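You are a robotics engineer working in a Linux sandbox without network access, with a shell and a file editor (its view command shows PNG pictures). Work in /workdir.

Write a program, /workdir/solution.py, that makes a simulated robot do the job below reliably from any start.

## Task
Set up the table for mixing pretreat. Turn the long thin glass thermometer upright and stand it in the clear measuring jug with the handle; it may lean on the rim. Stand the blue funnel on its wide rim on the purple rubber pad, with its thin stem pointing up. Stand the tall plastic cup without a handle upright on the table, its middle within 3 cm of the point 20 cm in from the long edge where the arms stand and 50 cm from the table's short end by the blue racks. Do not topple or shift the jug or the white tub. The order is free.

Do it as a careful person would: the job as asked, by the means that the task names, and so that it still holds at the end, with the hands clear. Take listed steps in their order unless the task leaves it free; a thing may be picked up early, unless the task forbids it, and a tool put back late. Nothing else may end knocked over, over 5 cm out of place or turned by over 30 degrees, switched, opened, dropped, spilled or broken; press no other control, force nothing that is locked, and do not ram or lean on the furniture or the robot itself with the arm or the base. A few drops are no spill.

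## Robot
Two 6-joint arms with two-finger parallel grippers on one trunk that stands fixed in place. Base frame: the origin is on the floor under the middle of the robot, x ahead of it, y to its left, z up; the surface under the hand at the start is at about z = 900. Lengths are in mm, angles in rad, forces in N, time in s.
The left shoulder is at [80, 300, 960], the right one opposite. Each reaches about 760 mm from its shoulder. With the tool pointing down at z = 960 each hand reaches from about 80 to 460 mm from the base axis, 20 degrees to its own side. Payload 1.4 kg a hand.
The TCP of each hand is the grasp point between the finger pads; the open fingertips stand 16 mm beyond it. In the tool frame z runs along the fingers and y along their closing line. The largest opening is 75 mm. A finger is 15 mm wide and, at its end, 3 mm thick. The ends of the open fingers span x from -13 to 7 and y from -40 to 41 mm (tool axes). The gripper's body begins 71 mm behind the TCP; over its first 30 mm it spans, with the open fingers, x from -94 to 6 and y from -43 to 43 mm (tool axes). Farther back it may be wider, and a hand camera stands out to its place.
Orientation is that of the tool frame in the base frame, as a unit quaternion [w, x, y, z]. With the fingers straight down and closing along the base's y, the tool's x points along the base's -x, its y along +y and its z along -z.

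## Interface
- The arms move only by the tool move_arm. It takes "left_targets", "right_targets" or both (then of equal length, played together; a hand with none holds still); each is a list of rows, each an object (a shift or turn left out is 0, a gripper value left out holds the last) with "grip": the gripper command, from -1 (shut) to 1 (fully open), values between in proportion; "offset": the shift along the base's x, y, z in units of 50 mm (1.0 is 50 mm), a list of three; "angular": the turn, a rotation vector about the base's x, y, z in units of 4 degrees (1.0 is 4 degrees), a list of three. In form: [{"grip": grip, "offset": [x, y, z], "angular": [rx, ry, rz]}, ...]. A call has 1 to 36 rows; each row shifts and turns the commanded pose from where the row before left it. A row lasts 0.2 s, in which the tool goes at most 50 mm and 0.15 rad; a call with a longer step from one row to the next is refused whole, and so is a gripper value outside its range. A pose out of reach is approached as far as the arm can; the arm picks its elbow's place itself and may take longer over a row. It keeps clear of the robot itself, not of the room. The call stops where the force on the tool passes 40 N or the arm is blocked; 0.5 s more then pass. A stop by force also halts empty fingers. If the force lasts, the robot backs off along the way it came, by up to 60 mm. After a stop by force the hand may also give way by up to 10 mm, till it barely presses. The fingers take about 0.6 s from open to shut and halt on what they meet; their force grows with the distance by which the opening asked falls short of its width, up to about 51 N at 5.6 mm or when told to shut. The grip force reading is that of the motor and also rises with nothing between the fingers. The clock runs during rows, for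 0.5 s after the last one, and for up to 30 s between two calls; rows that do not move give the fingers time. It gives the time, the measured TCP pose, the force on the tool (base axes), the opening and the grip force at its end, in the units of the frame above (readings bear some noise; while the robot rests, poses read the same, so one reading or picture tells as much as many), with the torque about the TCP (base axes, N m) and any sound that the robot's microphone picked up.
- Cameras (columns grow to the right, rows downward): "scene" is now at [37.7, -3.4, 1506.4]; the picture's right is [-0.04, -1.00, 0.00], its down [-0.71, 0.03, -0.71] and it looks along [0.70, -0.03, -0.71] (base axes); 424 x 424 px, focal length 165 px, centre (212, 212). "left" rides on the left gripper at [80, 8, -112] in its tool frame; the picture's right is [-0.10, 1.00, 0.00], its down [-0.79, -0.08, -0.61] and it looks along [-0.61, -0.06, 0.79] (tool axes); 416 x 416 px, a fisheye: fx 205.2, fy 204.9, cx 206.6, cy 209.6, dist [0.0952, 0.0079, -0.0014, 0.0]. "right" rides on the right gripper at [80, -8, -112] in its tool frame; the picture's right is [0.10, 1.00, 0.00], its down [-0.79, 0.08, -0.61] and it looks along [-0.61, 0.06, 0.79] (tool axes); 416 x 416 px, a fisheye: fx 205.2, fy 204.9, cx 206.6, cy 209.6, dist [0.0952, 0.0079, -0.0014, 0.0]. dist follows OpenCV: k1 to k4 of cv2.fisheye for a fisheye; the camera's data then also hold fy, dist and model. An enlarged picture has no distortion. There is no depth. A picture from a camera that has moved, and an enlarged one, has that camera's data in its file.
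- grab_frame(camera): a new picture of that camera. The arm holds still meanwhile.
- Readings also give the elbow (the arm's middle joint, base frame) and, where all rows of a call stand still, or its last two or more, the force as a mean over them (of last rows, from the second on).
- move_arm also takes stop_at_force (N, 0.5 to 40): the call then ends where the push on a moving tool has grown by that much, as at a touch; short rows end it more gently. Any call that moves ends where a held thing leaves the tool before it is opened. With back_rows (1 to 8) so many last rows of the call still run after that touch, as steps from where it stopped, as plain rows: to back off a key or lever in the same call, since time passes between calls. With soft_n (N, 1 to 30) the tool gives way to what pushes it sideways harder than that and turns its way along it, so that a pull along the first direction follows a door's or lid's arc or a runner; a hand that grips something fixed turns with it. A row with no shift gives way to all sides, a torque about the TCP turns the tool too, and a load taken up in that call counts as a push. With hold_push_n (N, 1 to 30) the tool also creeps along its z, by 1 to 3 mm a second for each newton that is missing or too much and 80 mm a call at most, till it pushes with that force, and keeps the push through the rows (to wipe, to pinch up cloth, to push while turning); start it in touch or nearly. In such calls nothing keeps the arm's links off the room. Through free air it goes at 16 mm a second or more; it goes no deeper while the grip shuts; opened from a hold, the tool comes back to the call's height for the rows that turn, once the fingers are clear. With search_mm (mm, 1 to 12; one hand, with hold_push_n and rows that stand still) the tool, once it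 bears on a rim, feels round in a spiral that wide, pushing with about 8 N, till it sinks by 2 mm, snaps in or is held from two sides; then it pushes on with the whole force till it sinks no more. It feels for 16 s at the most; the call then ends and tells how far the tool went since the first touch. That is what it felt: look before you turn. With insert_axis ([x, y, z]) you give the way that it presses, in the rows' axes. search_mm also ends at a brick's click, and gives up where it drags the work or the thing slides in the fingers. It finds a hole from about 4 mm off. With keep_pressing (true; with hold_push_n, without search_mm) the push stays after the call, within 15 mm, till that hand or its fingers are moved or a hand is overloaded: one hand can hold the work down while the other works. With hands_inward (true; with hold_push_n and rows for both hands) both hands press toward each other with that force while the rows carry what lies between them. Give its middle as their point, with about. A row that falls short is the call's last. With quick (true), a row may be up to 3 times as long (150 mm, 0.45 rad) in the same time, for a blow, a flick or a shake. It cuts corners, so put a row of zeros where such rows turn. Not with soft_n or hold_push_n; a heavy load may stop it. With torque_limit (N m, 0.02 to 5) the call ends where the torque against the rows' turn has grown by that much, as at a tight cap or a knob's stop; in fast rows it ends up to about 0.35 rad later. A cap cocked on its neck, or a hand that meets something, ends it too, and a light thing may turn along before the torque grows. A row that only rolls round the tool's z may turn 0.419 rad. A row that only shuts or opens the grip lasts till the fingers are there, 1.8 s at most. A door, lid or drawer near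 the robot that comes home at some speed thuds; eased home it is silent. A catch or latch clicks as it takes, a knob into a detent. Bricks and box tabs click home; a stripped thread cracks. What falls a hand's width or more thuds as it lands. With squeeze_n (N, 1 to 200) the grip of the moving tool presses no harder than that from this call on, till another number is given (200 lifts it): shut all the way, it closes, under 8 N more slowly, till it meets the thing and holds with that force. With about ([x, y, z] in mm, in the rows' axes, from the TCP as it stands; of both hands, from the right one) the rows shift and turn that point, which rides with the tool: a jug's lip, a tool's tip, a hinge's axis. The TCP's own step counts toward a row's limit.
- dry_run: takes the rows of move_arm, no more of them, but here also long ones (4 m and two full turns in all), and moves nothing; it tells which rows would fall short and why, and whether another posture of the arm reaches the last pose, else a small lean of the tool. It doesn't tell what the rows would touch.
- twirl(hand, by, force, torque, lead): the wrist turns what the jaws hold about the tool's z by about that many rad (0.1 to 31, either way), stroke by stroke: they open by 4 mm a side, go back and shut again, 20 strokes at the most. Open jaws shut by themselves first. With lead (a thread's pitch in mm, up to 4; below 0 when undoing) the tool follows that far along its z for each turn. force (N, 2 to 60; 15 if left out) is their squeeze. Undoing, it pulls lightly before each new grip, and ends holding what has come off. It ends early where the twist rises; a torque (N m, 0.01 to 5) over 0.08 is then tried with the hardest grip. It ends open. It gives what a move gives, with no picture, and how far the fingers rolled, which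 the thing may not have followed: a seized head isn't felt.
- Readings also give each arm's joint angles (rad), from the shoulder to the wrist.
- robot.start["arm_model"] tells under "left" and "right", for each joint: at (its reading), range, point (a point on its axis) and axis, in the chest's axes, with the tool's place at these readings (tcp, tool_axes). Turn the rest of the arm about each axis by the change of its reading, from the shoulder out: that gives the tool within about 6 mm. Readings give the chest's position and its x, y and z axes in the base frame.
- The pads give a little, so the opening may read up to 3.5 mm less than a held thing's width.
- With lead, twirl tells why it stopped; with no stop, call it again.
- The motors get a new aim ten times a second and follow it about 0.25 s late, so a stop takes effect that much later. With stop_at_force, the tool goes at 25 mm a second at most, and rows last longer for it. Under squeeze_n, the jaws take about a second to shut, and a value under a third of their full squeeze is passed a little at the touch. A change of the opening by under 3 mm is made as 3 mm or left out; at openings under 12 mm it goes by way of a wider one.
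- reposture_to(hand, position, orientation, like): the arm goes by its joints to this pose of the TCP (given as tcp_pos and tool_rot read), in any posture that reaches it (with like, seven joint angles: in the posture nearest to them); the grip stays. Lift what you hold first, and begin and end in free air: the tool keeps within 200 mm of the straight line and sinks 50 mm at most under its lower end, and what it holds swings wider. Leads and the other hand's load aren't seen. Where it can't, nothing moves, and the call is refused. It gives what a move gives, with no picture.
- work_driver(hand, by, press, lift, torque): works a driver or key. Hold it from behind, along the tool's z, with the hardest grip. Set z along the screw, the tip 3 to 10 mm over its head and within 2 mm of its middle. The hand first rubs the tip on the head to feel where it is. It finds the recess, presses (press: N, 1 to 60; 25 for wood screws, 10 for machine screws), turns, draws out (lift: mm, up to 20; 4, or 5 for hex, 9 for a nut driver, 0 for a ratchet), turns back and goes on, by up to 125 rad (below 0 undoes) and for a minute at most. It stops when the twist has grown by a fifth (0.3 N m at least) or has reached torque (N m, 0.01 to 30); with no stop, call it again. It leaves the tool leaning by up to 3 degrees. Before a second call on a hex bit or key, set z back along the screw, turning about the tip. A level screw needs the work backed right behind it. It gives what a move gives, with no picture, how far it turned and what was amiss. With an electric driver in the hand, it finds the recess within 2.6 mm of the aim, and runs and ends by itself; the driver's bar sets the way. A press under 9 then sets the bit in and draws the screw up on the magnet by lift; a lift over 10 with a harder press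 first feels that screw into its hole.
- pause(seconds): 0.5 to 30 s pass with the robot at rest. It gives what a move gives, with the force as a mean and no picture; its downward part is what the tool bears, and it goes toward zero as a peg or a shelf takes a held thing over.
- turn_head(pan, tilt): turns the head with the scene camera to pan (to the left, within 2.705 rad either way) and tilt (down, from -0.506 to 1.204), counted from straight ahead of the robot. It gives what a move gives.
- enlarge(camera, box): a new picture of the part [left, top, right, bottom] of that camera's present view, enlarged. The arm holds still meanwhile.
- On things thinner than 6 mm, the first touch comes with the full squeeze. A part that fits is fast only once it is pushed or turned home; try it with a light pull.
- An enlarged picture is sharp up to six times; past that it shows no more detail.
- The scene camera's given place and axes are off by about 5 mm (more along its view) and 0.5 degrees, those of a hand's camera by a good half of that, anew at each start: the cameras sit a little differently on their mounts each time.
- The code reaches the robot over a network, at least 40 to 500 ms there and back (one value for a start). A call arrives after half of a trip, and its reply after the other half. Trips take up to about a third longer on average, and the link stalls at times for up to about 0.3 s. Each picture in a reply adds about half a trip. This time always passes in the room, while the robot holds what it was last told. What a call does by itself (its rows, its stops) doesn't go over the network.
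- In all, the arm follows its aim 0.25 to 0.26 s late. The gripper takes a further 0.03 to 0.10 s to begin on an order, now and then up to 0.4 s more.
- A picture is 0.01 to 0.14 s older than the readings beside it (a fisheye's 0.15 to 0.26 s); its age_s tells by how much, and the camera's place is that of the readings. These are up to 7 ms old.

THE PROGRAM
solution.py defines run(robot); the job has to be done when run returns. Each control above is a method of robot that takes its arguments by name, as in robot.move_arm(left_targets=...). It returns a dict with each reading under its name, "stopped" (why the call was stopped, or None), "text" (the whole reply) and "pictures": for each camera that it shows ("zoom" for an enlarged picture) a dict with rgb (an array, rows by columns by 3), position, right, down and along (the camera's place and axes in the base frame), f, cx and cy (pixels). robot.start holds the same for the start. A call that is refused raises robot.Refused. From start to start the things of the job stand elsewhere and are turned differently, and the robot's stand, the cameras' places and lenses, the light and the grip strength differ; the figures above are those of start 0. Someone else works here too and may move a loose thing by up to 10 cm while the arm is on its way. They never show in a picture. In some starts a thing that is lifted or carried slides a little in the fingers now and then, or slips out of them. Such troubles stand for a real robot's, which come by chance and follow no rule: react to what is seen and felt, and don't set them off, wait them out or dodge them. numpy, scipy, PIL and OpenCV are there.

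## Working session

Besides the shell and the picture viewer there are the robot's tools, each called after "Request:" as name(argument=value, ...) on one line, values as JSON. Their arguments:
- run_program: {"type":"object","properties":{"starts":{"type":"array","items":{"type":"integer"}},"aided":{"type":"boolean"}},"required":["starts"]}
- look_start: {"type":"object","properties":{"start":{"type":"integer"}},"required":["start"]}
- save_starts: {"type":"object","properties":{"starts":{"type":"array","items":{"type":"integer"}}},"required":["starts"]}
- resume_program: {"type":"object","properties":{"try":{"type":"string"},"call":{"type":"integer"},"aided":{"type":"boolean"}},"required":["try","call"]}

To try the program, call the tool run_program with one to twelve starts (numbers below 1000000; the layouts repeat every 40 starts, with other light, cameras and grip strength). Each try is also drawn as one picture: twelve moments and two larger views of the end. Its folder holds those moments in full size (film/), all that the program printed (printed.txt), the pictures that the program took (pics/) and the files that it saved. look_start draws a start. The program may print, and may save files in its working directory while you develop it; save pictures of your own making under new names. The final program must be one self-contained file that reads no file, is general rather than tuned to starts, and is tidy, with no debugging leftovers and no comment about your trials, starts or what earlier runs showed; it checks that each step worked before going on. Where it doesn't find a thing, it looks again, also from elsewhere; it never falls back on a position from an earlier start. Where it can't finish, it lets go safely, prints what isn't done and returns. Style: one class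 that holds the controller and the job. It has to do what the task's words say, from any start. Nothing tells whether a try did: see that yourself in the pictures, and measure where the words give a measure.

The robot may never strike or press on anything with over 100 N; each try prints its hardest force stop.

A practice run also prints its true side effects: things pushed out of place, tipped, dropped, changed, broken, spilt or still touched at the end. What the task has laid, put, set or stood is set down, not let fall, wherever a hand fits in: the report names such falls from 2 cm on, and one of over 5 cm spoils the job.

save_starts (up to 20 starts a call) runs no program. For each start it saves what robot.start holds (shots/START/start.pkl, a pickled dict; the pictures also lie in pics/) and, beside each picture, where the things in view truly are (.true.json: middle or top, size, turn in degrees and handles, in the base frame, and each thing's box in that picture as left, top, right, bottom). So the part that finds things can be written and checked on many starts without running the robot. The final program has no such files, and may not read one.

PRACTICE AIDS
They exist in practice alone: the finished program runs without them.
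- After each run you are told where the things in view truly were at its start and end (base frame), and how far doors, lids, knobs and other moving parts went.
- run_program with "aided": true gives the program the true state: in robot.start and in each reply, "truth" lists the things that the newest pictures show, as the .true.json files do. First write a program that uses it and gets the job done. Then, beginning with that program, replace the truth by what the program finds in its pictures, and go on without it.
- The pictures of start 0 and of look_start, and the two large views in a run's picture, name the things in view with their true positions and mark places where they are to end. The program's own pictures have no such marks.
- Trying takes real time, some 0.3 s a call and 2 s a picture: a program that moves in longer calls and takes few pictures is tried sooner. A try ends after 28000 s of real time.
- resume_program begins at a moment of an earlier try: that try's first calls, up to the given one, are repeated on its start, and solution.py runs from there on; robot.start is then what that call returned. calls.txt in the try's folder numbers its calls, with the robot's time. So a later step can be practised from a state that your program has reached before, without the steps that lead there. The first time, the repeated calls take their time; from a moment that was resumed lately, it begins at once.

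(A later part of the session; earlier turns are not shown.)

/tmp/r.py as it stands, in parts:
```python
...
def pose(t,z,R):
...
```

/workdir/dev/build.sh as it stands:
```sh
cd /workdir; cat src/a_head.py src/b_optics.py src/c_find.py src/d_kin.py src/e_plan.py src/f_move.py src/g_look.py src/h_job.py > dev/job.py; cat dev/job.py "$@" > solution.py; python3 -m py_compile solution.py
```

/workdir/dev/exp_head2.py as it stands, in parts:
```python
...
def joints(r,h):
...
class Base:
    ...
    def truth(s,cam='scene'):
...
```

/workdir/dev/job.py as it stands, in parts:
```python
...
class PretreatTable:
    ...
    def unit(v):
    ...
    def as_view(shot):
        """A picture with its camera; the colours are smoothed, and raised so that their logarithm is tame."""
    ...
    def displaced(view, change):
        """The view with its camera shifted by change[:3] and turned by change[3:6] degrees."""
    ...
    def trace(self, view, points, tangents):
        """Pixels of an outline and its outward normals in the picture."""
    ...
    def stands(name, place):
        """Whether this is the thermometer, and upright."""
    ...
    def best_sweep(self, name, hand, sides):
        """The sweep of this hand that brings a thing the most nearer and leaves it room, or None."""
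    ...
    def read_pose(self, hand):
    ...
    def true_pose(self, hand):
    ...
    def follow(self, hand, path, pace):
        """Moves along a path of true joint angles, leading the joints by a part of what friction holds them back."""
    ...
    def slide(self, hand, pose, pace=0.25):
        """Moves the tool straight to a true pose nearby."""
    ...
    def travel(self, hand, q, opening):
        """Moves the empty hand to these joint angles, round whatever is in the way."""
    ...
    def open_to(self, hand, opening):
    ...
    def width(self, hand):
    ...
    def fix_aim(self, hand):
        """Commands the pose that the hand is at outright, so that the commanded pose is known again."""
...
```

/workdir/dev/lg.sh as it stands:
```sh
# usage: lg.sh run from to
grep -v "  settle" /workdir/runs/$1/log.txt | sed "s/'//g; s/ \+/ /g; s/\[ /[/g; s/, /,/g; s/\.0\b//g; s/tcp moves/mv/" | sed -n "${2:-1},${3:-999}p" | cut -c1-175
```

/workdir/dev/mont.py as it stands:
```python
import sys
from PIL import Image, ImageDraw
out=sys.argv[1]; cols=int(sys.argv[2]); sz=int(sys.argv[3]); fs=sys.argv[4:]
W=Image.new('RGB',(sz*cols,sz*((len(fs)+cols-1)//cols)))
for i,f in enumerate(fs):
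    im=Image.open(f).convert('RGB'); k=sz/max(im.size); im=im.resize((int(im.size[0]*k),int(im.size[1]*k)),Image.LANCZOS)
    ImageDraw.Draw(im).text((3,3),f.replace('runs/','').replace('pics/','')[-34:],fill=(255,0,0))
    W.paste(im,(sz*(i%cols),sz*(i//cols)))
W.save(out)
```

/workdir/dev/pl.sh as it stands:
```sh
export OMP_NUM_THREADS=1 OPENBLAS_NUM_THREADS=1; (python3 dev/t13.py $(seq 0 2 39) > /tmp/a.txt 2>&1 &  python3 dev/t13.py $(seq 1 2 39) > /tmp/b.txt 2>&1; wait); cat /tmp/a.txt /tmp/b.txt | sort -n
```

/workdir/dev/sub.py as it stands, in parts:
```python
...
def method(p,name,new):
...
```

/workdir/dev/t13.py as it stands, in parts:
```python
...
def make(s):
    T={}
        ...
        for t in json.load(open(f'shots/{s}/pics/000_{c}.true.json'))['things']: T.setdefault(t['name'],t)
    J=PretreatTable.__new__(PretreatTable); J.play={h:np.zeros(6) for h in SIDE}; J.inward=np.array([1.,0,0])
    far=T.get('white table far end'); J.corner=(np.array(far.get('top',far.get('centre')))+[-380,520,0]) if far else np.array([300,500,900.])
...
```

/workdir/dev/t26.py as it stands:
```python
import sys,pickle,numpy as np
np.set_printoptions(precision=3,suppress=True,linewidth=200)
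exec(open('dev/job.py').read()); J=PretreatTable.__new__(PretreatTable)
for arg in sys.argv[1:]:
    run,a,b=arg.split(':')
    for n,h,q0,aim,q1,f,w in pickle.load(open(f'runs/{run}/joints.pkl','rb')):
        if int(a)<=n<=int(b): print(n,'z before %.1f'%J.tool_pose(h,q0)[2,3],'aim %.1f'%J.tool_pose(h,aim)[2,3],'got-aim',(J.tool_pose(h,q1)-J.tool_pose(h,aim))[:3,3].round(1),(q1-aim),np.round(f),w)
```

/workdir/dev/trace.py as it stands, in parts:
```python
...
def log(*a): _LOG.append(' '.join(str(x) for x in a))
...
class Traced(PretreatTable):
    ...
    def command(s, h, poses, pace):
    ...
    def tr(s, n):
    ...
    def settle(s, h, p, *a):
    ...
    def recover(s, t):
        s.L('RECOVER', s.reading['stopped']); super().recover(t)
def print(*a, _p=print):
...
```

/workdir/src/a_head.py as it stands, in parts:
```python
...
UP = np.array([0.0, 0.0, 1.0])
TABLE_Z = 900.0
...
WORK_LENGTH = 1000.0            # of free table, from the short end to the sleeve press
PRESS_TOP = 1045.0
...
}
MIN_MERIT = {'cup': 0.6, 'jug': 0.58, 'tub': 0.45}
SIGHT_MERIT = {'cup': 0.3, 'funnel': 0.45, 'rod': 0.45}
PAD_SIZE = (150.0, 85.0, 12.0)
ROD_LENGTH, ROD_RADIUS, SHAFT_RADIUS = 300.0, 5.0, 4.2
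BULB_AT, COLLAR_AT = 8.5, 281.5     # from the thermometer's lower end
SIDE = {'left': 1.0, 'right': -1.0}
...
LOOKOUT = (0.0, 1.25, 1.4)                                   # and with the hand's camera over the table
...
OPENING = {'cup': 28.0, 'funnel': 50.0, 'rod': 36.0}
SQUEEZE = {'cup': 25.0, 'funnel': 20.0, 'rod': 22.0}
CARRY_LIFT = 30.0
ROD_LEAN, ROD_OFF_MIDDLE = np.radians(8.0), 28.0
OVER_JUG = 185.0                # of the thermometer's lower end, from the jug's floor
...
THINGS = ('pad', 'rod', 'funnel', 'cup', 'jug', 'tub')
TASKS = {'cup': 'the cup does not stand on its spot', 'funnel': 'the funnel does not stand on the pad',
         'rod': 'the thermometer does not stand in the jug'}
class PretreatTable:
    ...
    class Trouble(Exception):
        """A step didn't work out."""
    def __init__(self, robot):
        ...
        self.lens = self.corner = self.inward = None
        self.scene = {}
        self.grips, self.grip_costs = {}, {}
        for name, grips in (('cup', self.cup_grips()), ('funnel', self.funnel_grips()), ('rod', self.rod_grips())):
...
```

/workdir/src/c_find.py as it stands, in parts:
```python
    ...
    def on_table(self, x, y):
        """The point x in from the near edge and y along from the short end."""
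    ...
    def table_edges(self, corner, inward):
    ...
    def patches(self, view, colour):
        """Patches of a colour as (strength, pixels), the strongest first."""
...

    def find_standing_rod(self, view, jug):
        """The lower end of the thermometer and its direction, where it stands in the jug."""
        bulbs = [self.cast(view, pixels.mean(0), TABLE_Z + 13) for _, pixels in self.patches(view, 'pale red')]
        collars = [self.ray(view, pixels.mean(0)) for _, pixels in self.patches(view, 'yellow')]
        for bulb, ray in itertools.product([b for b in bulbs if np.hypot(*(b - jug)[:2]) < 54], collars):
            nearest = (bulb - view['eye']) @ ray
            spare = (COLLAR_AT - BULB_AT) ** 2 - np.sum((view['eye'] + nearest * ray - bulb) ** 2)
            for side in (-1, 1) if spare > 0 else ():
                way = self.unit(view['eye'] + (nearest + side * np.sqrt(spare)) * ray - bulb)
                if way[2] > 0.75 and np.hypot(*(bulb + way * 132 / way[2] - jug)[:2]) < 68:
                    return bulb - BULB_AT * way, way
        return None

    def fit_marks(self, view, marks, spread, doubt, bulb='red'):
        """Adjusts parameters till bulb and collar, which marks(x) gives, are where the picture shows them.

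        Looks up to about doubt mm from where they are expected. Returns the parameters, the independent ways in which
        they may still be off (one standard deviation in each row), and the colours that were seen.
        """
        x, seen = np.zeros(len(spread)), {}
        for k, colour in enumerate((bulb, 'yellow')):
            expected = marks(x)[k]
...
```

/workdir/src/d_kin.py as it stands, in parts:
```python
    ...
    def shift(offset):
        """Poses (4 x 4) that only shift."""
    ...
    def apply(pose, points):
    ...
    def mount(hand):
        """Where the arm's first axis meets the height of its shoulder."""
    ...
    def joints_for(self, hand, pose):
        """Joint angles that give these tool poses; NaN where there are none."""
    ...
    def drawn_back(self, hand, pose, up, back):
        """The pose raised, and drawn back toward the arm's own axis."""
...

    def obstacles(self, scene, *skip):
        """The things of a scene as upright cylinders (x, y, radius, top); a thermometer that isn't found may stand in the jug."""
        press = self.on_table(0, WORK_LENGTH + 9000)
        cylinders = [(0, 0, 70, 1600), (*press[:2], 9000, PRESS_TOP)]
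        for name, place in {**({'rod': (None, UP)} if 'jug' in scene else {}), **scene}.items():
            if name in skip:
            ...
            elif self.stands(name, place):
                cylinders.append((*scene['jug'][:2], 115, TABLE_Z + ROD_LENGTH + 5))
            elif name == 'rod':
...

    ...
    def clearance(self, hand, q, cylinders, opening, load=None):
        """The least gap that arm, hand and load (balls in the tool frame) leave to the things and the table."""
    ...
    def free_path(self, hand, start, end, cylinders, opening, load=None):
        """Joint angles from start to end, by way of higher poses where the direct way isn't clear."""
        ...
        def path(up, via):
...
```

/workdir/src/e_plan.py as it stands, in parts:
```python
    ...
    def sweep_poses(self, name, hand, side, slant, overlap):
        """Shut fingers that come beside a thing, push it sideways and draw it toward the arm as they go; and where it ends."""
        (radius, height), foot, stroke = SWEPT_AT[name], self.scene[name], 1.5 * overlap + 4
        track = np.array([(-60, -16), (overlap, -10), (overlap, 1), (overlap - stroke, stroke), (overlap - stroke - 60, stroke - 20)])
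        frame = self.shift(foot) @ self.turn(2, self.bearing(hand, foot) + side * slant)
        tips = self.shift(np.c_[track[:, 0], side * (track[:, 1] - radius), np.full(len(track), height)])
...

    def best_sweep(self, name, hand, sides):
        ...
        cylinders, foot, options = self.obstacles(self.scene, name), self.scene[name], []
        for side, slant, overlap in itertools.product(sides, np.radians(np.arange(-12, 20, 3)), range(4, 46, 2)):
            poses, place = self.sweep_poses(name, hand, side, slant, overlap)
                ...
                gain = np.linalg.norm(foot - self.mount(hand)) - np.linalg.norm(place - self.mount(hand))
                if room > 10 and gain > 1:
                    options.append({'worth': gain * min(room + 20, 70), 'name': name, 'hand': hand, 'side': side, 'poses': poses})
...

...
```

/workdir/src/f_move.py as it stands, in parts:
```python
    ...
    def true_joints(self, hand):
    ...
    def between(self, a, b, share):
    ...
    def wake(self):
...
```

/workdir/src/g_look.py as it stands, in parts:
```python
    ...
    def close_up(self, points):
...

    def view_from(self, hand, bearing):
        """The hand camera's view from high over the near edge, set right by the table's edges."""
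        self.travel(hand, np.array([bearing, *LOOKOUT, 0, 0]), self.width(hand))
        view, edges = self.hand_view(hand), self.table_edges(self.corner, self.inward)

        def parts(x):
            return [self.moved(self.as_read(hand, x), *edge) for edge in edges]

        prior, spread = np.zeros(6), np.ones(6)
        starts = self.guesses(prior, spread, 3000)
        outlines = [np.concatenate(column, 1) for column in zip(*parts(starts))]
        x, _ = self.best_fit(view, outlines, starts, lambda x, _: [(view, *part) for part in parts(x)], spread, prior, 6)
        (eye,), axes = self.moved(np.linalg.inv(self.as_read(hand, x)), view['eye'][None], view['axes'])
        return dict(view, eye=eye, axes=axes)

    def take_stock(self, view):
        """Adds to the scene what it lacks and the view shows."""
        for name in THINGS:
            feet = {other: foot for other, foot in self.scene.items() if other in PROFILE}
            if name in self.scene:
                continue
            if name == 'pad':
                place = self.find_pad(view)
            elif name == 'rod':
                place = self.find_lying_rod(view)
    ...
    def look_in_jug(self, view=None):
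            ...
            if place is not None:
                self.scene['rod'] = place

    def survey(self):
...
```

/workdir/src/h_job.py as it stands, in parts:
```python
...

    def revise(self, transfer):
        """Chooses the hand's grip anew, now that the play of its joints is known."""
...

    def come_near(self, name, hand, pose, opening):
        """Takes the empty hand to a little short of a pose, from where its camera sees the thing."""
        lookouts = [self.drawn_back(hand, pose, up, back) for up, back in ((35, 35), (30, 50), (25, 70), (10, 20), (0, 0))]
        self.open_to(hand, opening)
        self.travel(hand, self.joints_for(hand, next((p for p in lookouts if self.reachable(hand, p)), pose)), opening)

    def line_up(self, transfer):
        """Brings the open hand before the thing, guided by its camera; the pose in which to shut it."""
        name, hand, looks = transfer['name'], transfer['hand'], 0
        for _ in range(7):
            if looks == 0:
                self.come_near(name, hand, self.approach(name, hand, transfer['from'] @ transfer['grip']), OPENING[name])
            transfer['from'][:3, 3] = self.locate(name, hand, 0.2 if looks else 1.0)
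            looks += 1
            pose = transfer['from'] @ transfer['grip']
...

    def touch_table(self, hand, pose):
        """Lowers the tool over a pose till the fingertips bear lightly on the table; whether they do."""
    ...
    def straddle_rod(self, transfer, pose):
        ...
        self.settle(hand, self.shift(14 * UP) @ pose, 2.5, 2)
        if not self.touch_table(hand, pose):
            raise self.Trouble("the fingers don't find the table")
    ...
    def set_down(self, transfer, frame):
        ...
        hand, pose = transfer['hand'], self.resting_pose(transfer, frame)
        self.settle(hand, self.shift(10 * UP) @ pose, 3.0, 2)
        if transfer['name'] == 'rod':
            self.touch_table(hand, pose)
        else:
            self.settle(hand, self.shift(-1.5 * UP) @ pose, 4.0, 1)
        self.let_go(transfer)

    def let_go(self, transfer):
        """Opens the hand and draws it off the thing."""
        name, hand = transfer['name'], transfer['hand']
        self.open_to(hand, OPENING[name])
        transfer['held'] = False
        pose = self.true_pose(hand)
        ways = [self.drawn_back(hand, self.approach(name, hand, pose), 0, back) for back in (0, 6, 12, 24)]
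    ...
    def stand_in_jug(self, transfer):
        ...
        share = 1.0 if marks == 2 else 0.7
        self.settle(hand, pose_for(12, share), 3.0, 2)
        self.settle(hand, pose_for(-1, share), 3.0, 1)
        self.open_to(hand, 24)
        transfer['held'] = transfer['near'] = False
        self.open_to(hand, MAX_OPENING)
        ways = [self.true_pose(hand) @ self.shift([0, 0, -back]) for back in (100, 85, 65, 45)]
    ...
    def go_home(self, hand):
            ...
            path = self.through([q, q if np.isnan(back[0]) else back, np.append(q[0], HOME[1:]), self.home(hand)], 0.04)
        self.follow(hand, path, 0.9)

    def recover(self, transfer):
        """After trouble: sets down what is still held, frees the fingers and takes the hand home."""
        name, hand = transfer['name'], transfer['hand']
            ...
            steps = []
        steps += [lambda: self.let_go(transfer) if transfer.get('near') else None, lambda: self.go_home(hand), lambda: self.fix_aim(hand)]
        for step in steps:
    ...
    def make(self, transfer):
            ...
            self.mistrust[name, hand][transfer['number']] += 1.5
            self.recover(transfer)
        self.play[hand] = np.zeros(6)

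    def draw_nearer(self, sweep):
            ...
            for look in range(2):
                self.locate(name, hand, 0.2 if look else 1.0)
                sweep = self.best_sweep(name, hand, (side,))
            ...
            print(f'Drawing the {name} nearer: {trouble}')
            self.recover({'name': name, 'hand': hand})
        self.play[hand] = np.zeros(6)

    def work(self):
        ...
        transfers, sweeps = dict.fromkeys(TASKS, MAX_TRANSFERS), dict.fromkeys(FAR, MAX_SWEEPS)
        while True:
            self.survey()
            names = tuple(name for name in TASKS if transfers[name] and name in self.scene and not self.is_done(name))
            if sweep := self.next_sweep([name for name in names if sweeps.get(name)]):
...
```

```bash
cd /workdir && python3 - <<'E'
import sys; sys.path.insert(0,'dev'); from sub import *
method('src/h_job.py','touch_table','''
    def touch_down(self, hand, pose):
        """Lowers the tool over a pose till the fingertips, or what they hold, bear lightly on something; whether they do."""
        for depth in (0, 6, 12, 18, 24, 30):
            before = self.true_pose(hand)[2, 3]
            self.slide(hand, self.shift(-depth * UP) @ pose, 0.1)
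            height = self.true_pose(hand)[2, 3]
            if height > pose[2, 3] - depth + 5 and before - height < 1.5:
                return True
        return False
''')
sub('src/h_job.py',"if not self.touch_table(hand, pose):","if not self.touch_down(hand, pose):")
sub('src/h_job.py',"""        self.settle(hand, self.shift(10 * UP) @ pose, 3.0, 2)
        if transfer['name'] == 'rod':
            self.touch_table(hand, pose)
        else:
            self.settle(hand, self.shift(-1.5 * UP) @ pose, 4.0, 1)
        self.let_go(transfer)
""","""        self.settle(hand, self.shift(14 * UP) @ pose, 3.0, 1)
        self.touch_down(hand, pose)
        self.let_go(transfer)
""")
sub('src/h_job.py',"""        self.open_to(hand, OPENING[name])
        transfer['held'] = False
""","""        self.release(transfer, OPENING[name])
""")
sub('src/h_job.py',"""    def let_go(self, transfer):""",'''    def release(self, transfer, opening):
        """Eases off, so that the arm doesn't spring down on the thing, and opens the hand."""
        hand = transfer['hand']
        self.command(hand, [self.read_pose(hand)], 0.25)
        transfer['held'] = False
        self.open_to(hand, opening)

    def let_go(self, transfer):''')
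sub('src/h_job.py',"""        self.settle(hand, pose_for(12, share), 3.0, 2)
        self.settle(hand, pose_for(-1, share), 3.0, 1)
        self.open_to(hand, 24)
        transfer['held'] = transfer['near'] = False
""","""        self.settle(hand, pose_for(20, share), 3.0, 1)
        self.touch_down(hand, pose_for(4, share))
        self.release(transfer, 24)
        transfer['near'] = False
""")
sub('src/h_job.py',"""        self.follow(hand, path, 0.9)

    def recover""","""        self.follow(hand, path, 0.9)
        self.fix_aim(hand)

    def recover""")
sub('src/h_job.py',", lambda: self.go_home(hand), lambda: self.fix_aim(hand)]",", lambda: self.go_home(hand)]")
sub('src/h_job.py',"""            self.recover(transfer)
        self.play[hand] = np.zeros(6)
""","""            self.recover(transfer)
""")
sub('src/h_job.py',"""            self.recover({'name': name, 'hand': hand})
        self.play[hand] = np.zeros(6)
""","""            self.recover({'name': name, 'hand': hand})
""")
sub('src/h_job.py',"""        while True:
            self.survey()
""","""        gauged = {hand: self.gauge(hand) for hand in SIDE}
        while True:
            self.play = dict(gauged)
            self.survey()
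""")
sub('src/h_job.py',"0.2 if looks else 1.0","0.2 if looks else 0.7")
sub('src/h_job.py',"0.2 if look else 1.0","0.2 if look else 0.7")
method('src/g_look.py','view_from','''
    def view_from(self, hand, bearing):
        """The hand camera's view from high over the near edge; the table's edges tell the play of the joints."""
        self.travel(hand, np.array([bearing, *LOOKOUT, 0, 0]), self.width(hand))
        view, edges = self.hand_view(hand), self.table_edges(self.corner, self.inward)

        def parts(x):
            return [self.moved(self.as_read(hand, x), *edge) for edge in edges]

        prior, spread = np.zeros(6), np.ones(6)
        starts = self.guesses(prior, spread, 6000)
        outlines = [np.concatenate(column, 1) for column in zip(*parts(starts))]
        x, merits = self.best_fit(view, outlines, starts, lambda x, _: [(view, *part) for part in parts(x)], spread, prior, 6)
        if min(merits[0], merits[2]) > 0.4:
            self.play[hand] = self.strayed(hand, x)
        (eye,), axes = self.moved(np.linalg.inv(self.as_read(hand, prior)), view['eye'][None], view['axes'])
        return dict(view, eye=eye, axes=axes)

    def gauge(self, hand):
        """The play of an arm's joints."""
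        self.view_from(hand, -0.15 * SIDE[hand])
        self.go_home(hand)
        return self.play[hand]
''')
method('src/g_look.py','survey','''
    def look_over(self, rows):
        """Adds to a scene that lacks something what the scene camera shows; pad, jug and tub may stay hidden once they are known."""
        if len(self.scene) < len(THINGS):
            self.take_stock(self.displaced(self.overview(rows), self.head_error))
            self.scene.update({name: place for name, place in self.last_seen.items() if name not in (*TASKS, *self.scene)})
            self.look_in_jug()

    def survey(self):
        """Looks at the whole table; for what doesn't show, it looks more closely, then with the hands' cameras, then again."""
        self.last_seen.update(self.scene)
        self.scene = {}
        self.look_over(1)
        self.look_over(2)
        for hand in SIDE:
            if len(self.scene) < len(THINGS):
                for bearing in (0.1, -0.4, -0.9):
                    view = self.view_from(hand, SIDE[hand] * bearing)
                    self.take_stock(view)
                    self.look_in_jug(view)
                self.go_home(hand)
        self.look_over(2)
''')
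sub('src/a_head.py',"        self.scene = {}\n","        self.scene, self.last_seen = {}, {}                         # the things' places, now and at earlier looks\n")
sub('src/d_kin.py',"{**({'rod': (None, UP)} if 'jug' in scene else {}), **scene}.items()","things.items()")
sub('src/d_kin.py',"""; a thermometer that isn't found may stand in the jug.\"\"\"
        press = self.on_table(0, WORK_LENGTH + 9000)
""","""; one that doesn't show counts where it last was.\"\"\"
        things, press = {**self.last_seen, **scene}, self.on_table(0, WORK_LENGTH + 9000)
""")
sub('src/d_kin.py',"(*scene['jug'][:2], 115,","(*things['jug'][:2], 115,")
method('src/c_find.py','find_standing_rod','''
    def find_standing_rod(self, view, jug):
        """The lower end of the thermometer and its direction, where its shaft runs from its collar down into the jug."""
        floor = np.array([(x, y, 10) for x in range(-48, 49, 2) for y in range(-48, 49, 2) if np.hypot(x, y) < 49]) + jug
        best = SIGHT_MERIT['rod'], None
        for (_, pixels), side in itertools.product(self.patches(view, 'yellow')[:3], (-1, 1)):
            ray = self.ray(view, pixels.mean(0))
            nearest = (floor - view['eye']) @ ray
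            spare = (COLLAR_AT - 5) ** 2 - np.sum((floor - view['eye']) ** 2, 1) + nearest ** 2
            ways = self.unit(view['eye'] + np.outer(nearest + side * np.sqrt(np.maximum(spare, 0)), ray) - floor)
            fits = (spare > 0) & (ways[:, 2] > 0.75) & (np.hypot(*(floor + ways * 135 / ways[:, 2:] - jug).T[:2]) < 68)
            if fits.any():
                ends, ways = floor[fits, None], ways[fits, None]
                across = SHAFT_RADIUS * self.unit(np.cross(ways, view['eye'] - ends))
                axis = ends + np.arange(5, COLLAR_AT - 20, 5)[:, None] * ways
                points = np.hstack([axis + across, axis - across])
                merits = self.support(view, points, ways + 0 * points, 0.9)
                if merits.max() > best[0]:
                    best = merits.max(), (ends[merits.argmax(), 0], ways[merits.argmax(), 0])
        return best[1]
''')
s=open('dev/trace.py').read()
s=s.replace('touch_table','touch_down')
s=s.replace("    def revise(s","    def view_from(s, h, b):\n        v = super().view_from(h, b); s.L('  gauge', h, np.degrees(s.play[h]), (np.array(s.fit[1]) * 100).round()); return v\n    def revise(s",1)
s=s.replace("s.L('RECOVER', s.reading['stopped'])","s.L('RECOVER', s.reading['stopped'], [l for l in s.reading['text'].split('\\n') if 'reach' in l])")
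open('dev/trace.py','w').write(s)
sub('dev/t13.py',"J.inward=np.array([1.,0,0])","J.inward=np.array([1.,0,0]); J.last_seen={}")
E
sh dev/build.sh dev/trace.py
cat > dev/t27.py <<'E'
# standing-rod finder on the last close-ups (positive) and on first overviews (negative)
import sys,glob,json,re,time,numpy as np
from PIL import Image
np.set_printoptions(precision=2,suppress=True,linewidth=200)
exec(open('dev/job.py').read())
class T(PretreatTable):
    def support(s,*a): m=super().support(*a); s.top=max(s.top,m.max()); return m
def load(f):
    d=json.load(open(f[:-4]+'.json')); d['rgb']=np.array(Image.open(f).convert('RGB')); return T.as_view(d)
for run in sys.argv[1:]:
    L=[l for l in open(run+'/log.txt') if 'SURVEY' in l][-1]; jug=np.array(json.loads(re.search(r"'jug': (\[.*?\])",L).group(1)),float)
    Z=sorted(glob.glob(run+'/pics/*_zoom.png')); o=[]
    for f in Z:
        J=T.__new__(T); J.corner=np.array([330,400,900.]); J.inward=np.array([1.,0,0]); J.top=0; v=load(f)
        r=J.find_standing_rod(v,jug)
        if J.top>0.2: o.append('%s:%.0f'%(f[-12:-9],100*J.top))
    print(run[5:],'last',Z[-1][-12:-9],*o,r and (r[0]+145*r[1]).round(),flush=True)
E
cat runs/021_start23/pics/339_zoom.json | head -c 600; echo; python3 dev/t27.py runs/021_start{23,37,2,22} runs/017_*
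```

```text
{"position": [36.7, -0.1, 1504.6], "right": [-0.0012, -1.0, 0.0], "down": [-0.7231, 0.0008, -0.6907], "along": [0.6907, -0.0008, -0.7231], "f": 532.9, "cx": -130.9, "cy": 232.9, "age_s": 0.034}
021_start23 last 339 315:66 327:82 328:72 333:69 338:74 339:72 [ 453. -485. 1027.]
021_start37 last 272 259:70 271:81 272:76 [ 541. -396. 1031.]
021_start2 last 152 141:64 151:69 152:68 [ 415. -513. 1050.]
021_start22 last 320 310:76 319:87 320:84 [ 530. -446. 1048.]
017_start10 last 152 141:69 151:80 152:77 [ 503. -362. 1030.]
017_start11 last 132 120:62 131:85 132:86 [ 411. -313. 1040.]
017_start12 last 172 117:64 127:54 128:59 142:55 143:59 171:54 172:58 [ 378. -373. 1054.]
017_start3 last 107 064:73 074:89 076:91 077:88 104:89 106:90 107:88 [ 362. -204. 1045.]
017_start6 last 219 180:50 190:49 191:55 218:47 219:51 [ 532. -400. 1031.]
017_start7 last 145 134:75 144:47 145:61 [ 405. -294. 1026.]
017_start8 last 126 072:55 082:62 084:59 085:67 111:69 113:60 114:67 118:80 123:75 126:69 [ 432. -247. 1029.]
017_start9 last 169 136:73 137:69 168:74 169:68 [ 475. -300. 1045.]
```

```bash
cd /workdir && python3 - <<'E'
import sys; sys.path.insert(0,'dev'); from sub import *
sub('src/c_find.py',"best = SIGHT_MERIT['rod'], None","best = MIN_MERIT['rod'], None")
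sub('src/a_head.py',"MIN_MERIT = {'cup': 0.6, 'jug': 0.58, 'tub': 0.45}","MIN_MERIT = {'cup': 0.6, 'jug': 0.58, 'tub': 0.45, 'rod': 0.35}")
E
cat > dev/x_roll.py <<'E'

def job(s):
    s.wake(); s.face_table(); hand='left'; s.gauge(hand); s.survey()
    def rep(x,p=None):
        s.hand_view(hand); c=np.array(s.robot.truth['plastic cup']['centre']); T=s.true_pose(hand)
        s.L(x,'D %.0f'%np.hypot(*(c-s.mount(hand))[:2]),'cup in tool',s.apply(np.linalg.inv(T),np.array([[c[0],c[1],966]]))[0],'err',None if p is None else (T-p)[:3,3],s.tr('cup'))
    w=s.best_sweep('cup',hand,(1,))
    s.come_near('cup',hand,w['poses'][0],0)
    for look in range(2):
        s.locate('cup',hand,0.2 if look else 0.7); w=s.best_sweep('cup',hand,(1,)); P=w['poses']
        s.settle(hand,P[look],3.0,2); rep('at%d'%look,P[look])
    s.close_up(s.scene['cup']+np.array([[0,100,0],[0,-100,100]]))
    s.slide(hand,P[2],0.1); rep('touch',P[2])
    for k in (0.33,0.66,1):
        p=s.between(P[2],P[3],k); s.slide(hand,p,0.12); rep('stroke',p)
    s.slide(hand,P[4],0.3); rep('off',P[4])
_run=run
def run(robot): _run(robot,job)
E
sh dev/build.sh dev/trace.py dev/x_roll.py
```

```text
(no output)
```

Request:
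run_program(starts=[22], aided=true)

```text
start 22: the program crashed; ended at 52 s after 26 calls; force stops 0; side effects: none; picture: runs/023_start22/film.png
truly, at the start (base frame, mm): lab thermometer middle [477.0, -67.0, 905.0], turned -118.0 degrees; measuring jug middle [547.0, -429.0, 972.0], turned -144.0 degrees; funnel middle [802.0, -131.0, 962.0], turned 79.0 degrees; rubber pad middle [477.0, 209.0, 906.0], turned -57.0 degrees; plastic cup middle [827.0, 170.0, 970.0], turned 42.0 degrees; white table far end top [780.0, -220.0, 900.0], turned 0.0 degrees; white ink tub middle [977.0, 41.0, 954.0], turned 60.0 degrees
truly, at the end (base frame, mm): lab thermometer middle [477.0, -67.0, 905.0], turned -118.0 degrees; measuring jug middle [547.0, -429.0, 972.0], turned -144.0 degrees; funnel middle [802.0, -131.0, 962.0], turned 79.0 degrees; rubber pad middle [477.0, 209.0, 906.0], turned -57.0 degrees; plastic cup middle [874.0, 145.0, 970.0], turned 42.0 degrees; white table far end top [780.0, -220.0, 900.0], turned 0.0 degrees; white ink tub middle [977.0, 41.0, 954.0], turned 60.0 degrees; lid middle [977.0, 41.0, 1006.0], turned 60.0 degrees
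Traceback (most recent call last):
  File "solution.py", line 1650, in run
    def run(robot): _run(robot,job)
                    ~~~~^^^^^^^^^^^
  File "solution.py", line 1630, in run
    try: (job or Traced.run)(Traced(Spy(robot)))
         ~~~~~~~~~~~~~~~~~~~^^^^^^^^^^^^^^^^^^^^
  File "solution.py", line 1642, in job
    s.locate('cup',hand,0.2 if look else 0.7); w=s.best_sweep('cup',hand,(1,)); P=w['poses']
    ~~~~~~~~^^^^^^^^^^^^^^^^^^^^^^^^^^^^^^^^^
  File "solution.py", line 1298, in locate
    raise self.Trouble(f'the {hand} hand does not see the {name} where it was')
<run_path>.PretreatTable.Trouble: the left hand does not see the cup where it was
```

```bash
cd /workdir && r=$(ls -d runs/*_start22 | tail -1); sh dev/lg.sh ${r#runs/}; cd $r; python3 ../../dev/mont.py ../../m.png 3 420 $(ls pics/*.png | tail -8 | head -6)
```

```text
#15 29s gauge left [0.1 -3.6 4.4 -4.4 1.7 1. ] [94. 96. 78.]
#20 36s SURVEY {pad: [475,207,912,-56,83,0],rod: [548,67,905,-47,-88,0],funnel: [799,-141,900],cup: [825,170,900],jug: [558,-419,900],tub: [977,41,900]} []
#23 47s sight [0.4 -2.7 3.3 -3.1 0.6 2.5] [-2.8 -7.3] [32. 0. 36.] mv [3.9 5.4 -5.1] TRUE [874,145,970] y42 t0 z[900,1040]
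#25 50s at0 D 829 cup in tool [59.2 10.4 130.4] err [0.4 2.1 0.2] TRUE [874,145,970] y42 t0 z[900,1040]
#26 50s sight [0.4 -3.5 4.2 -4. 0.4 2.7] [2.4 -2.8] [26. 0. 4.] mv [-2. 1.4 5. ] TRUE [874,145,970] y42 t0 z[900,1040]
```

View /workdir/m.png

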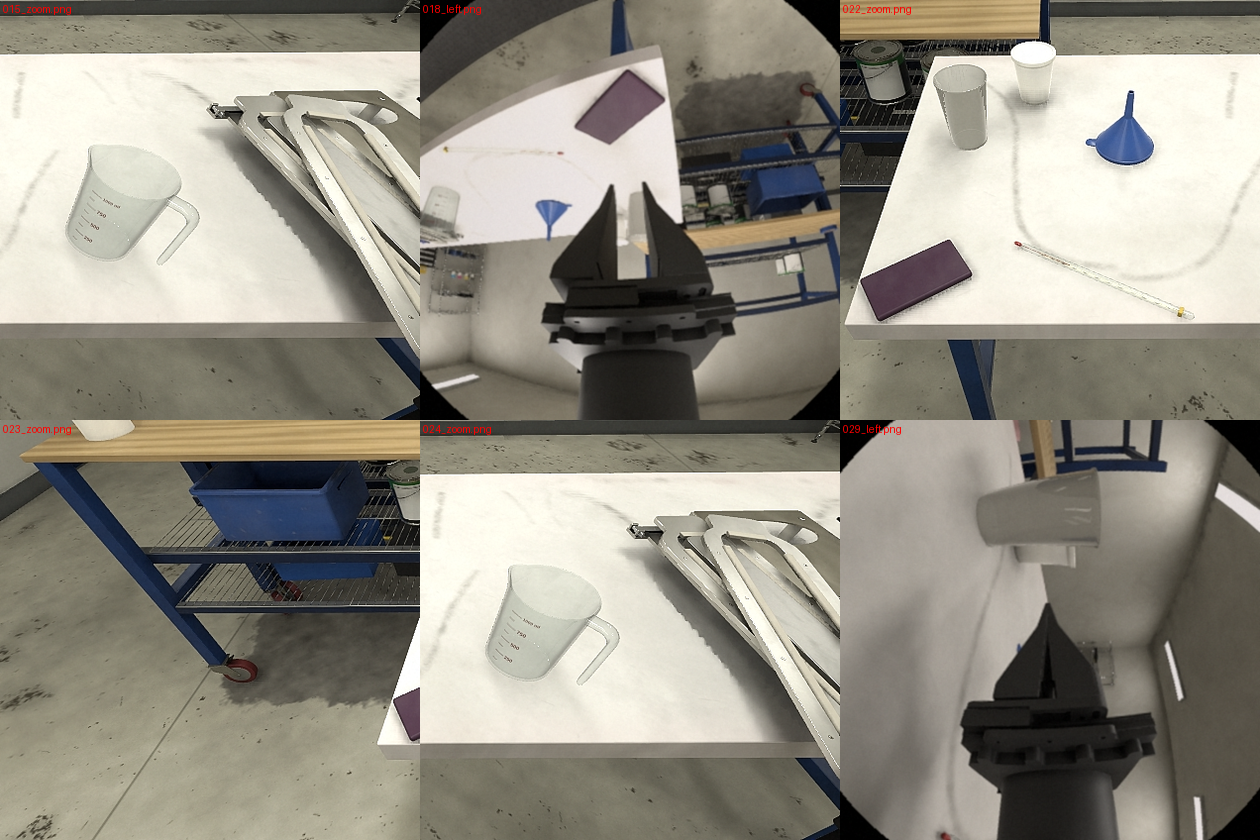

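```bash
cd /workdir && sed -i "s/SIGHT_MERIT = {'cup': 0.3,/SIGHT_MERIT = {'cup': 0.38,/" src/a_head.py && sh dev/build.sh dev/trace.py dev/x_roll.py
```

```text
(no output)
```

Request:
run_program(starts=[62], aided=true)

```text
start 62: the program crashed; ended at 40 s after 23 calls; force stops 0; side effects: plastic cup tipped; picture: runs/024_start62/film.png
truly, at the start (base frame, mm): lab thermometer middle [477.0, -67.0, 905.0], turned -118.0 degrees; measuring jug middle [547.0, -429.0, 972.0], turned -144.0 degrees; funnel middle [802.0, -131.0, 962.0], turned 79.0 degrees; rubber pad middle [477.0, 209.0, 906.0], turned -57.0 degrees; plastic cup middle [827.0, 170.0, 970.0], turned 42.0 degrees; white table far end top [780.0, -220.0, 900.0], turned 0.0 degrees; white ink tub middle [977.0, 41.0, 954.0], turned 60.0 degrees
truly, at the end (base frame, mm): lab thermometer middle [477.0, -67.0, 905.0], turned -118.0 degrees; measuring jug middle [547.0, -429.0, 972.0], turned -144.0 degrees; funnel middle [802.0, -131.0, 962.0], turned 79.0 degrees; rubber pad middle [477.0, 209.0, 906.0], turned -57.0 degrees; plastic cup middle [728.0, 170.0, 941.0], turned 77.0 degrees; white table far end top [780.0, -220.0, 900.0], turned 0.0 degrees; white ink tub middle [977.0, 41.0, 954.0], turned 60.0 degrees; lid middle [977.0, 41.0, 1006.0], turned 60.0 degrees
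Traceback (most recent call last):
  File "solution.py", line 1650, in run
    def run(robot): _run(robot,job)
                    ~~~~^^^^^^^^^^^
  File "solution.py", line 1630, in run
    try: (job or Traced.run)(Traced(Spy(robot)))
         ~~~~~~~~~~~~~~~~~~~^^^^^^^^^^^^^^^^^^^^
  File "solution.py", line 1642, in job
    s.locate('cup',hand,0.2 if look else 0.7); w=s.best_sweep('cup',hand,(1,)); P=w['poses']
    ~~~~~~~~^^^^^^^^^^^^^^^^^^^^^^^^^^^^^^^^^
  File "solution.py", line 1298, in locate
    raise self.Trouble(f'the {hand} hand does not see the {name} where it was')
<run_path>.PretreatTable.Trouble: the left hand does not see the cup where it was
```

```bash
cd /workdir && r=$(ls -d runs/*_start62 | tail -1); sh dev/lg.sh ${r#runs/}; cd $r; python3 ../../dev/mont.py ../../m.png 3 420 $(ls pics/*.png | tail -7 | head -6)
```

```text
#15 25s gauge left [0.4 -3.4 4. -4.4 1.8 2. ] [95. 96. 80.]
#20 30s SURVEY {pad: [480,208,912,-56,83,0],rod: [552,64,905,-47,-88,0],funnel: [805,-142,900],cup: [834,171,900],jug: [566,-426,900],tub: [986,41,900]} []
#23 40s sight [0.3 -5.7 6.6 -7. 2.2 4.5] [1. 2.7] [30. 0. 3.] mv [-7.6 -0.2 16.8] TRUE [728,170,941] y77 t84 z[878,1004]
```

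View /workdir/m.png

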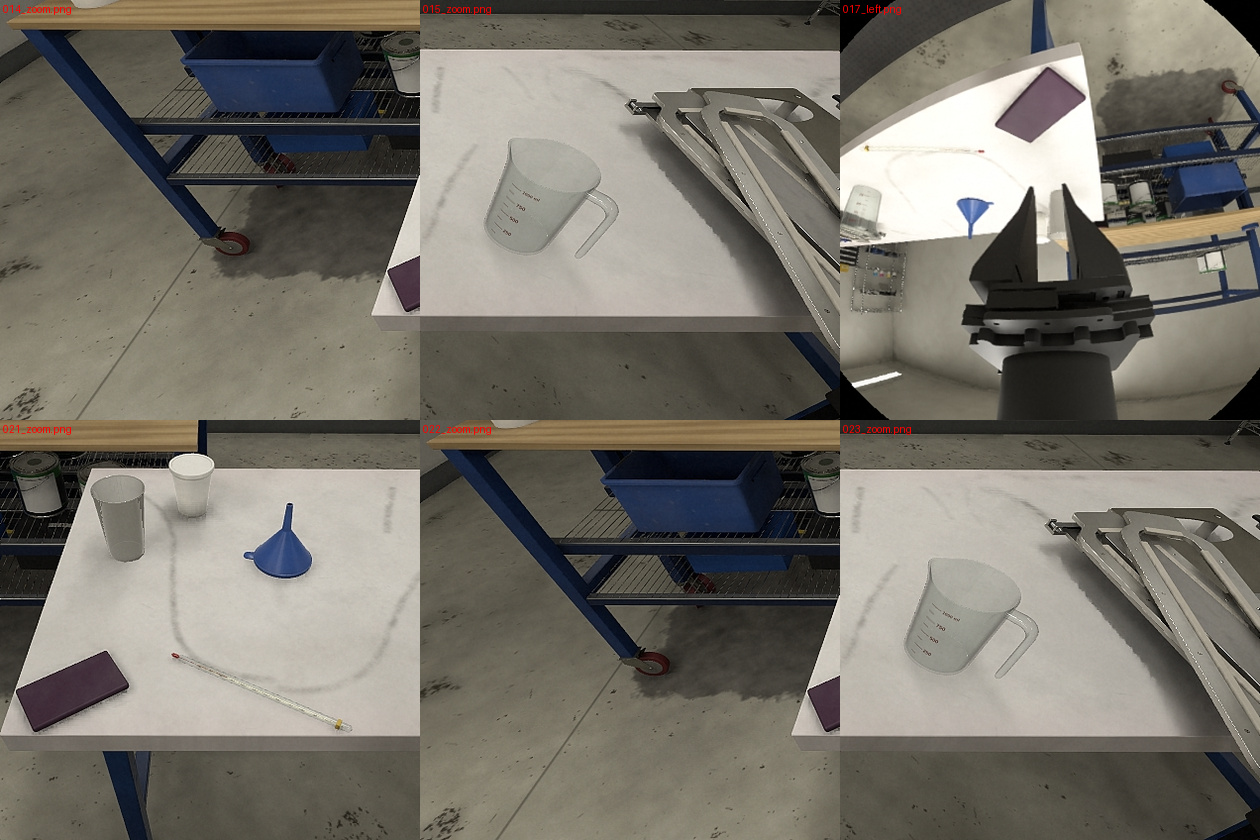

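```bash
cd /workdir && ls runs/024_start62/film; tail -5 runs/024_start62/calls.txt; python3 dev/t26.py 024_start62:20:24; cd runs/024_start62; python3 ../../dev/mont.py ../../m.png 3 420 $(ls film/*.png | tail -2) $(ls pics/*.png | tail -1)
```

```text
00_0s.png
01_9s.png
02_9s.png
03_18s.png
04_18s.png
05_20s.png
06_20s.png
07_29s.png
08_29s.png
09_40s.png
10_40s.png
11_40s.png
19 30.4 s enlarge
20 30.5 s enlarge
21 33.0 s move_arm
22 39.7 s move_arm
23 39.8 s grab_frame
22 z before 1284.3 aim 969.8 got-aim [0.7 1.9 8.9] [ 0.002 -0.014 -0.007  0.015 -0.002 -0.004] [ 4. -1.  1.] 0.0
```

View /workdir/m.png

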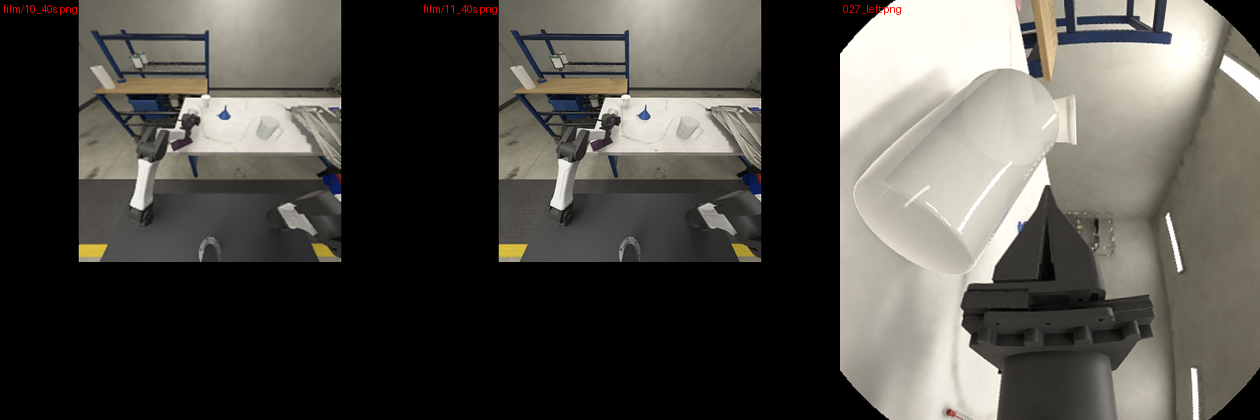

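```bash
cd /workdir && python3 - <<'E'
import sys; sys.path.insert(0,'dev'); from sub import *
method('src/d_kin.py','obstacles','''
    def cylinders_of(self, name, place):
        """A thing as upright cylinders (x, y, radius, top)."""
        if name == 'pad':
            return np.array([(*(place[0] + k * place[1])[:2], 54, place[0][2]) for k in (-42, 0, 42)])
        if self.stands(name, place):
            return np.array([(*place[0][:2], 115, TABLE_Z + ROD_LENGTH + 5)])
        if name == 'rod':
            return np.array([(*(place[0] + k * place[1])[:2], 14, TABLE_Z + 13) for k in np.linspace(8, 292, 11)])
        tiers = {'cup': [(50, 141)], 'tub': [(49, 110)], 'jug': [(112, 147)], 'funnel': [(78, 8), (50, 30), (30, 60), (12, 126)]}
        return np.array([(*place[:2], radius, place[2] + top) for radius, top in tiers[name]])

    def obstacles(self, scene, *skip):
        """The robot's trunk, the press and the things of a scene as cylinders; a thing that doesn't show counts where it last was."""
        press = self.on_table(0, WORK_LENGTH + 9000)
        things = [self.cylinders_of(name, place) for name, place in {**self.last_seen, **scene}.items() if name not in skip]
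        return np.vstack([(0, 0, 70, 1600), (*press[:2], 9000, PRESS_TOP), *things])
''')
sub('src/g_look.py',"self.scene['rod'] = place\n","self.scene['rod'] = self.scene['jug'], place[1]\n")
method('src/h_job.py','come_near','''
    def come_near(self, name, hand, pose, opening):
        """Takes the empty hand to short of a pose, where its camera sees the thing and would clear it even if it was moved."""
        offsets = ((35, 35), (30, 50), (25, 70), (60, 50), (90, 50), (120, 50), (120, 80), (10, 20), (0, 0))
        lookouts = self.joints_for(hand, np.array([self.drawn_back(hand, pose, up, back) for up, back in offsets]))
        self.open_to(hand, opening)
        for margin in (MAY_MOVE, 0):
            cylinders = np.vstack([self.obstacles(self.scene), self.cylinders_of(name, self.scene[name]) + [0, 0, margin, 0]])
            for q in lookouts[self.clearance(hand, lookouts, cylinders, opening) > 0]:
                path = self.free_path(hand, self.true_joints(hand), q, cylinders, opening)
                if path is not None:
                    return self.follow(hand, path, 0.9)
        raise self.Trouble(f'no clear way for the {hand} arm')
''')
sub('src/a_head.py',"CARRY_LIFT = 30.0\n","MAY_MOVE = 100.0                # how far someone else may shift a thing\nCARRY_LIFT = 30.0\n")
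E
grep -n "travel(" src/*.py; sh dev/build.sh dev/trace.py dev/x_roll.py
```

```text
src/f_move.py:91:    def travel(self, hand, q, opening):
src/g_look.py:177:        self.travel(hand, np.array([bearing, *LOOKOUT, 0, 0]), self.width(hand))
```

Request:
run_program(starts=[22], aided=true)

```text
start 22: the program ran to its end; ended at 71 s after 41 calls; force stops 0; side effects: none; picture: runs/025_start22/film.png
truly, at the start (base frame, mm): lab thermometer middle [477.0, -67.0, 905.0], turned -118.0 degrees; measuring jug middle [547.0, -429.0, 972.0], turned -144.0 degrees; funnel middle [802.0, -131.0, 962.0], turned 79.0 degrees; rubber pad middle [477.0, 209.0, 906.0], turned -57.0 degrees; plastic cup middle [827.0, 170.0, 970.0], turned 42.0 degrees; white table far end top [780.0, -220.0, 900.0], turned 0.0 degrees; white ink tub middle [977.0, 41.0, 954.0], turned 60.0 degrees
truly, at the end (base frame, mm): lab thermometer middle [477.0, -67.0, 905.0], turned -118.0 degrees; measuring jug middle [547.0, -429.0, 972.0], turned -144.0 degrees; funnel middle [802.0, -131.0, 962.0], turned 79.0 degrees; rubber pad middle [477.0, 209.0, 906.0], turned -57.0 degrees; plastic cup middle [833.0, 179.0, 970.0], turned 43.0 degrees; white table far end top [780.0, -220.0, 900.0], turned 0.0 degrees; white ink tub middle [977.0, 41.0, 954.0], turned 60.0 degrees; lid middle [977.0, 41.0, 1006.0], turned 60.0 degrees
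```

```bash
cd /workdir && r=$(ls -d runs/*_start22 | tail -1); sh dev/lg.sh ${r#runs/} 3; cd $r; python3 ../../dev/mont.py ../../m.png 3 420 $(ls pics/*.png | tail -7 | head -6)
```

```text
#23 48s sight [0.1 -2.3 3.2 -3.5 1.1 1.4] [3.6 0. ] [61. 0. 51.] mv [4. -0.3 -8. ] TRUE [827,170,970] y42 t0 z[900,1040]
#25 52s at0 D 778 cup in tool [64.8 5.6 75.3] err [-1.6 -0.6 -0.2] TRUE [827,170,970] y42 t0 z[900,1040]
#26 52s sight [0. -2. 2.9 -3.2 1.1 1.5] [3.6 1.2] [55. 0. 29.] mv [0.6 -0.6 -2.8] TRUE [827,170,970] y42 t0 z[900,1040]
#30 58s at1 D 778 cup in tool [55.6 0.6 4.1] err [-1.1 0.4 -1.7] TRUE [827,170,970] y42 t0 z[900,1040]
#33 61s touch D 779 cup in tool [47.2 -0. 3.8] err [-0.4 -1.2 -1.1] TRUE [828,171,970] y43 t0 z[900,1040]
#35 64s stroke D 780 cup in tool [43.4 -4.6 11.1] err [-1.2 -0.9 4. ] TRUE [829,172,970] y44 t0 z[900,1040]
#37 66s stroke D 782 cup in tool [43.9 5. 17. ] err [-1. -1.8 -4.8] TRUE [832,176,970] y44 t0 z[900,1040]
#39 68s stroke D 782 cup in tool [42.9 11.2 21.7] err [-1. -2.7 -10.2] TRUE [833,179,970] y43 t0 z[900,1040]
#41 71s off D 782 cup in tool [57.6 13. 82. ] err [0.2 2.1 -6.4] TRUE [833,179,970] y43 t0 z[900,1040]
```

```bash
cd /workdir && python3 - <<'E'
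import sys; sys.path.insert(0,'dev'); from sub import *
sub('src/e_plan.py',"""self.scene[name], 1.5 * overlap + 4
        track = np.array([(-60, -16), (overlap, -10), (overlap, 1), (overlap - stroke, stroke), (overlap - stroke - 60, stroke - 20)])
""","""self.scene[name], 2.0 * overlap - 14
        drawn = overlap - 0.8 * stroke
        track = np.array([(-60, -16), (overlap, -10), (overlap, 1), (drawn, stroke), (drawn - 60, stroke - 20)])
""")
sub('src/e_plan.py',"np.radians(np.arange(-12, 20, 3)), range(4, 46, 2))","np.radians(np.arange(-9, 20, 3)), range(14, 46, 2))")
sub('src/e_plan.py',"gain > 1:","gain > 2:")
method('src/f_move.py','travel','')
sub('src/g_look.py',"""        self.travel(hand, np.array([bearing, *LOOKOUT, 0, 0]), self.width(hand))
""","""        lookout = np.array([bearing, *LOOKOUT, 0, 0])
        self.follow(hand, self.free_path(hand, self.true_joints(hand), lookout, self.obstacles(self.scene), self.width(hand)), 0.9)
""")
E
sh dev/build.sh dev/trace.py
cat > dev/sm.py <<'E'
# one compact line per step of each run
import sys,re
for run in sys.argv[1:]:
    o=[]
    for l in open(run+'/log.txt'):
        l=re.sub(r'\[ +','[',l); l=re.sub(r' +',' ',l)
        if m:=re.search(r'gauge (\w)\w+ \[(.*?)\] \[(.*?)\]',l): o.append('g%s(%s|%s)'%(m[1],m[2].strip(),m[3].replace('.','').strip()))
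        elif m:=re.search(r'MAKE (\w+) (\w)\w+ cost (\S+) tilt (\S+)',l): o.append('\n  %s %s t%s:'%(m[1],m[2],m[4]))
        elif m:=re.search(r'SWEEP (\w+) (\w)\w+ (\S+) worth (\S+) D (\S+)',l): o.append('\n  SW %s %s%s D%s:'%(m[1],m[2],m[3],m[5]))
        elif m:=re.search(r' sight .*\[(\S+?)\.[^\[]*\] tcp moves \[(.*?)\]',l): o.append('s%s/%.0f'%(m[1],sum(float(a)**2 for a in m[2].split())**.5))
        elif m:=re.search(r'touch (\w+) .* err \[(.*?)\] calls (\d+)',l): o.append('T%s%.0f/%s'%('' if m[1]=='True' else 'NO',float(m[2].split()[2]),m[3]))
        elif m:=re.search(r'shut w (\S+)',l): o.append('w'+m[1])
        elif m:=re.search(r'held .* (True|False) foot \[(.*?)\] tilt (\d+).* t(\d+) z\[(\d+)',l): o.append('h%s%+.0f,t%s/%s'%('' if m[1]=='True' else 'NO',float(m[2].split()[2])-float(m[5]),m[3],m[4]))
        elif m:=re.search(r' rod \[.*\] (\d) end-jug .* mid \[(.*?)\] TRUE \[(.*)',l):
            t=re.findall(r'-?\d+\.?\d*',m[3]); o.append('r%s(%s)'%(m[1],','.join('%.0f'%(float(a)-float(b)) for a,b in zip(m[2].split(),t))))
        elif 'REVISE' in l: o.append('REV')
        elif 'PRINT' in l and 'table is set' not in l: o.append('!'+l[6:].strip().split(': ')[-1][:60])
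        elif 'SURVEY' in l and l.count("': [")<6: o.append('MISSING '+','.join(n for n in ('pad','rod','funnel','cup','jug','tub') if "'%s': "%n not in l))
    print(run[5:],*o)
E
```

```text
(no output)
```

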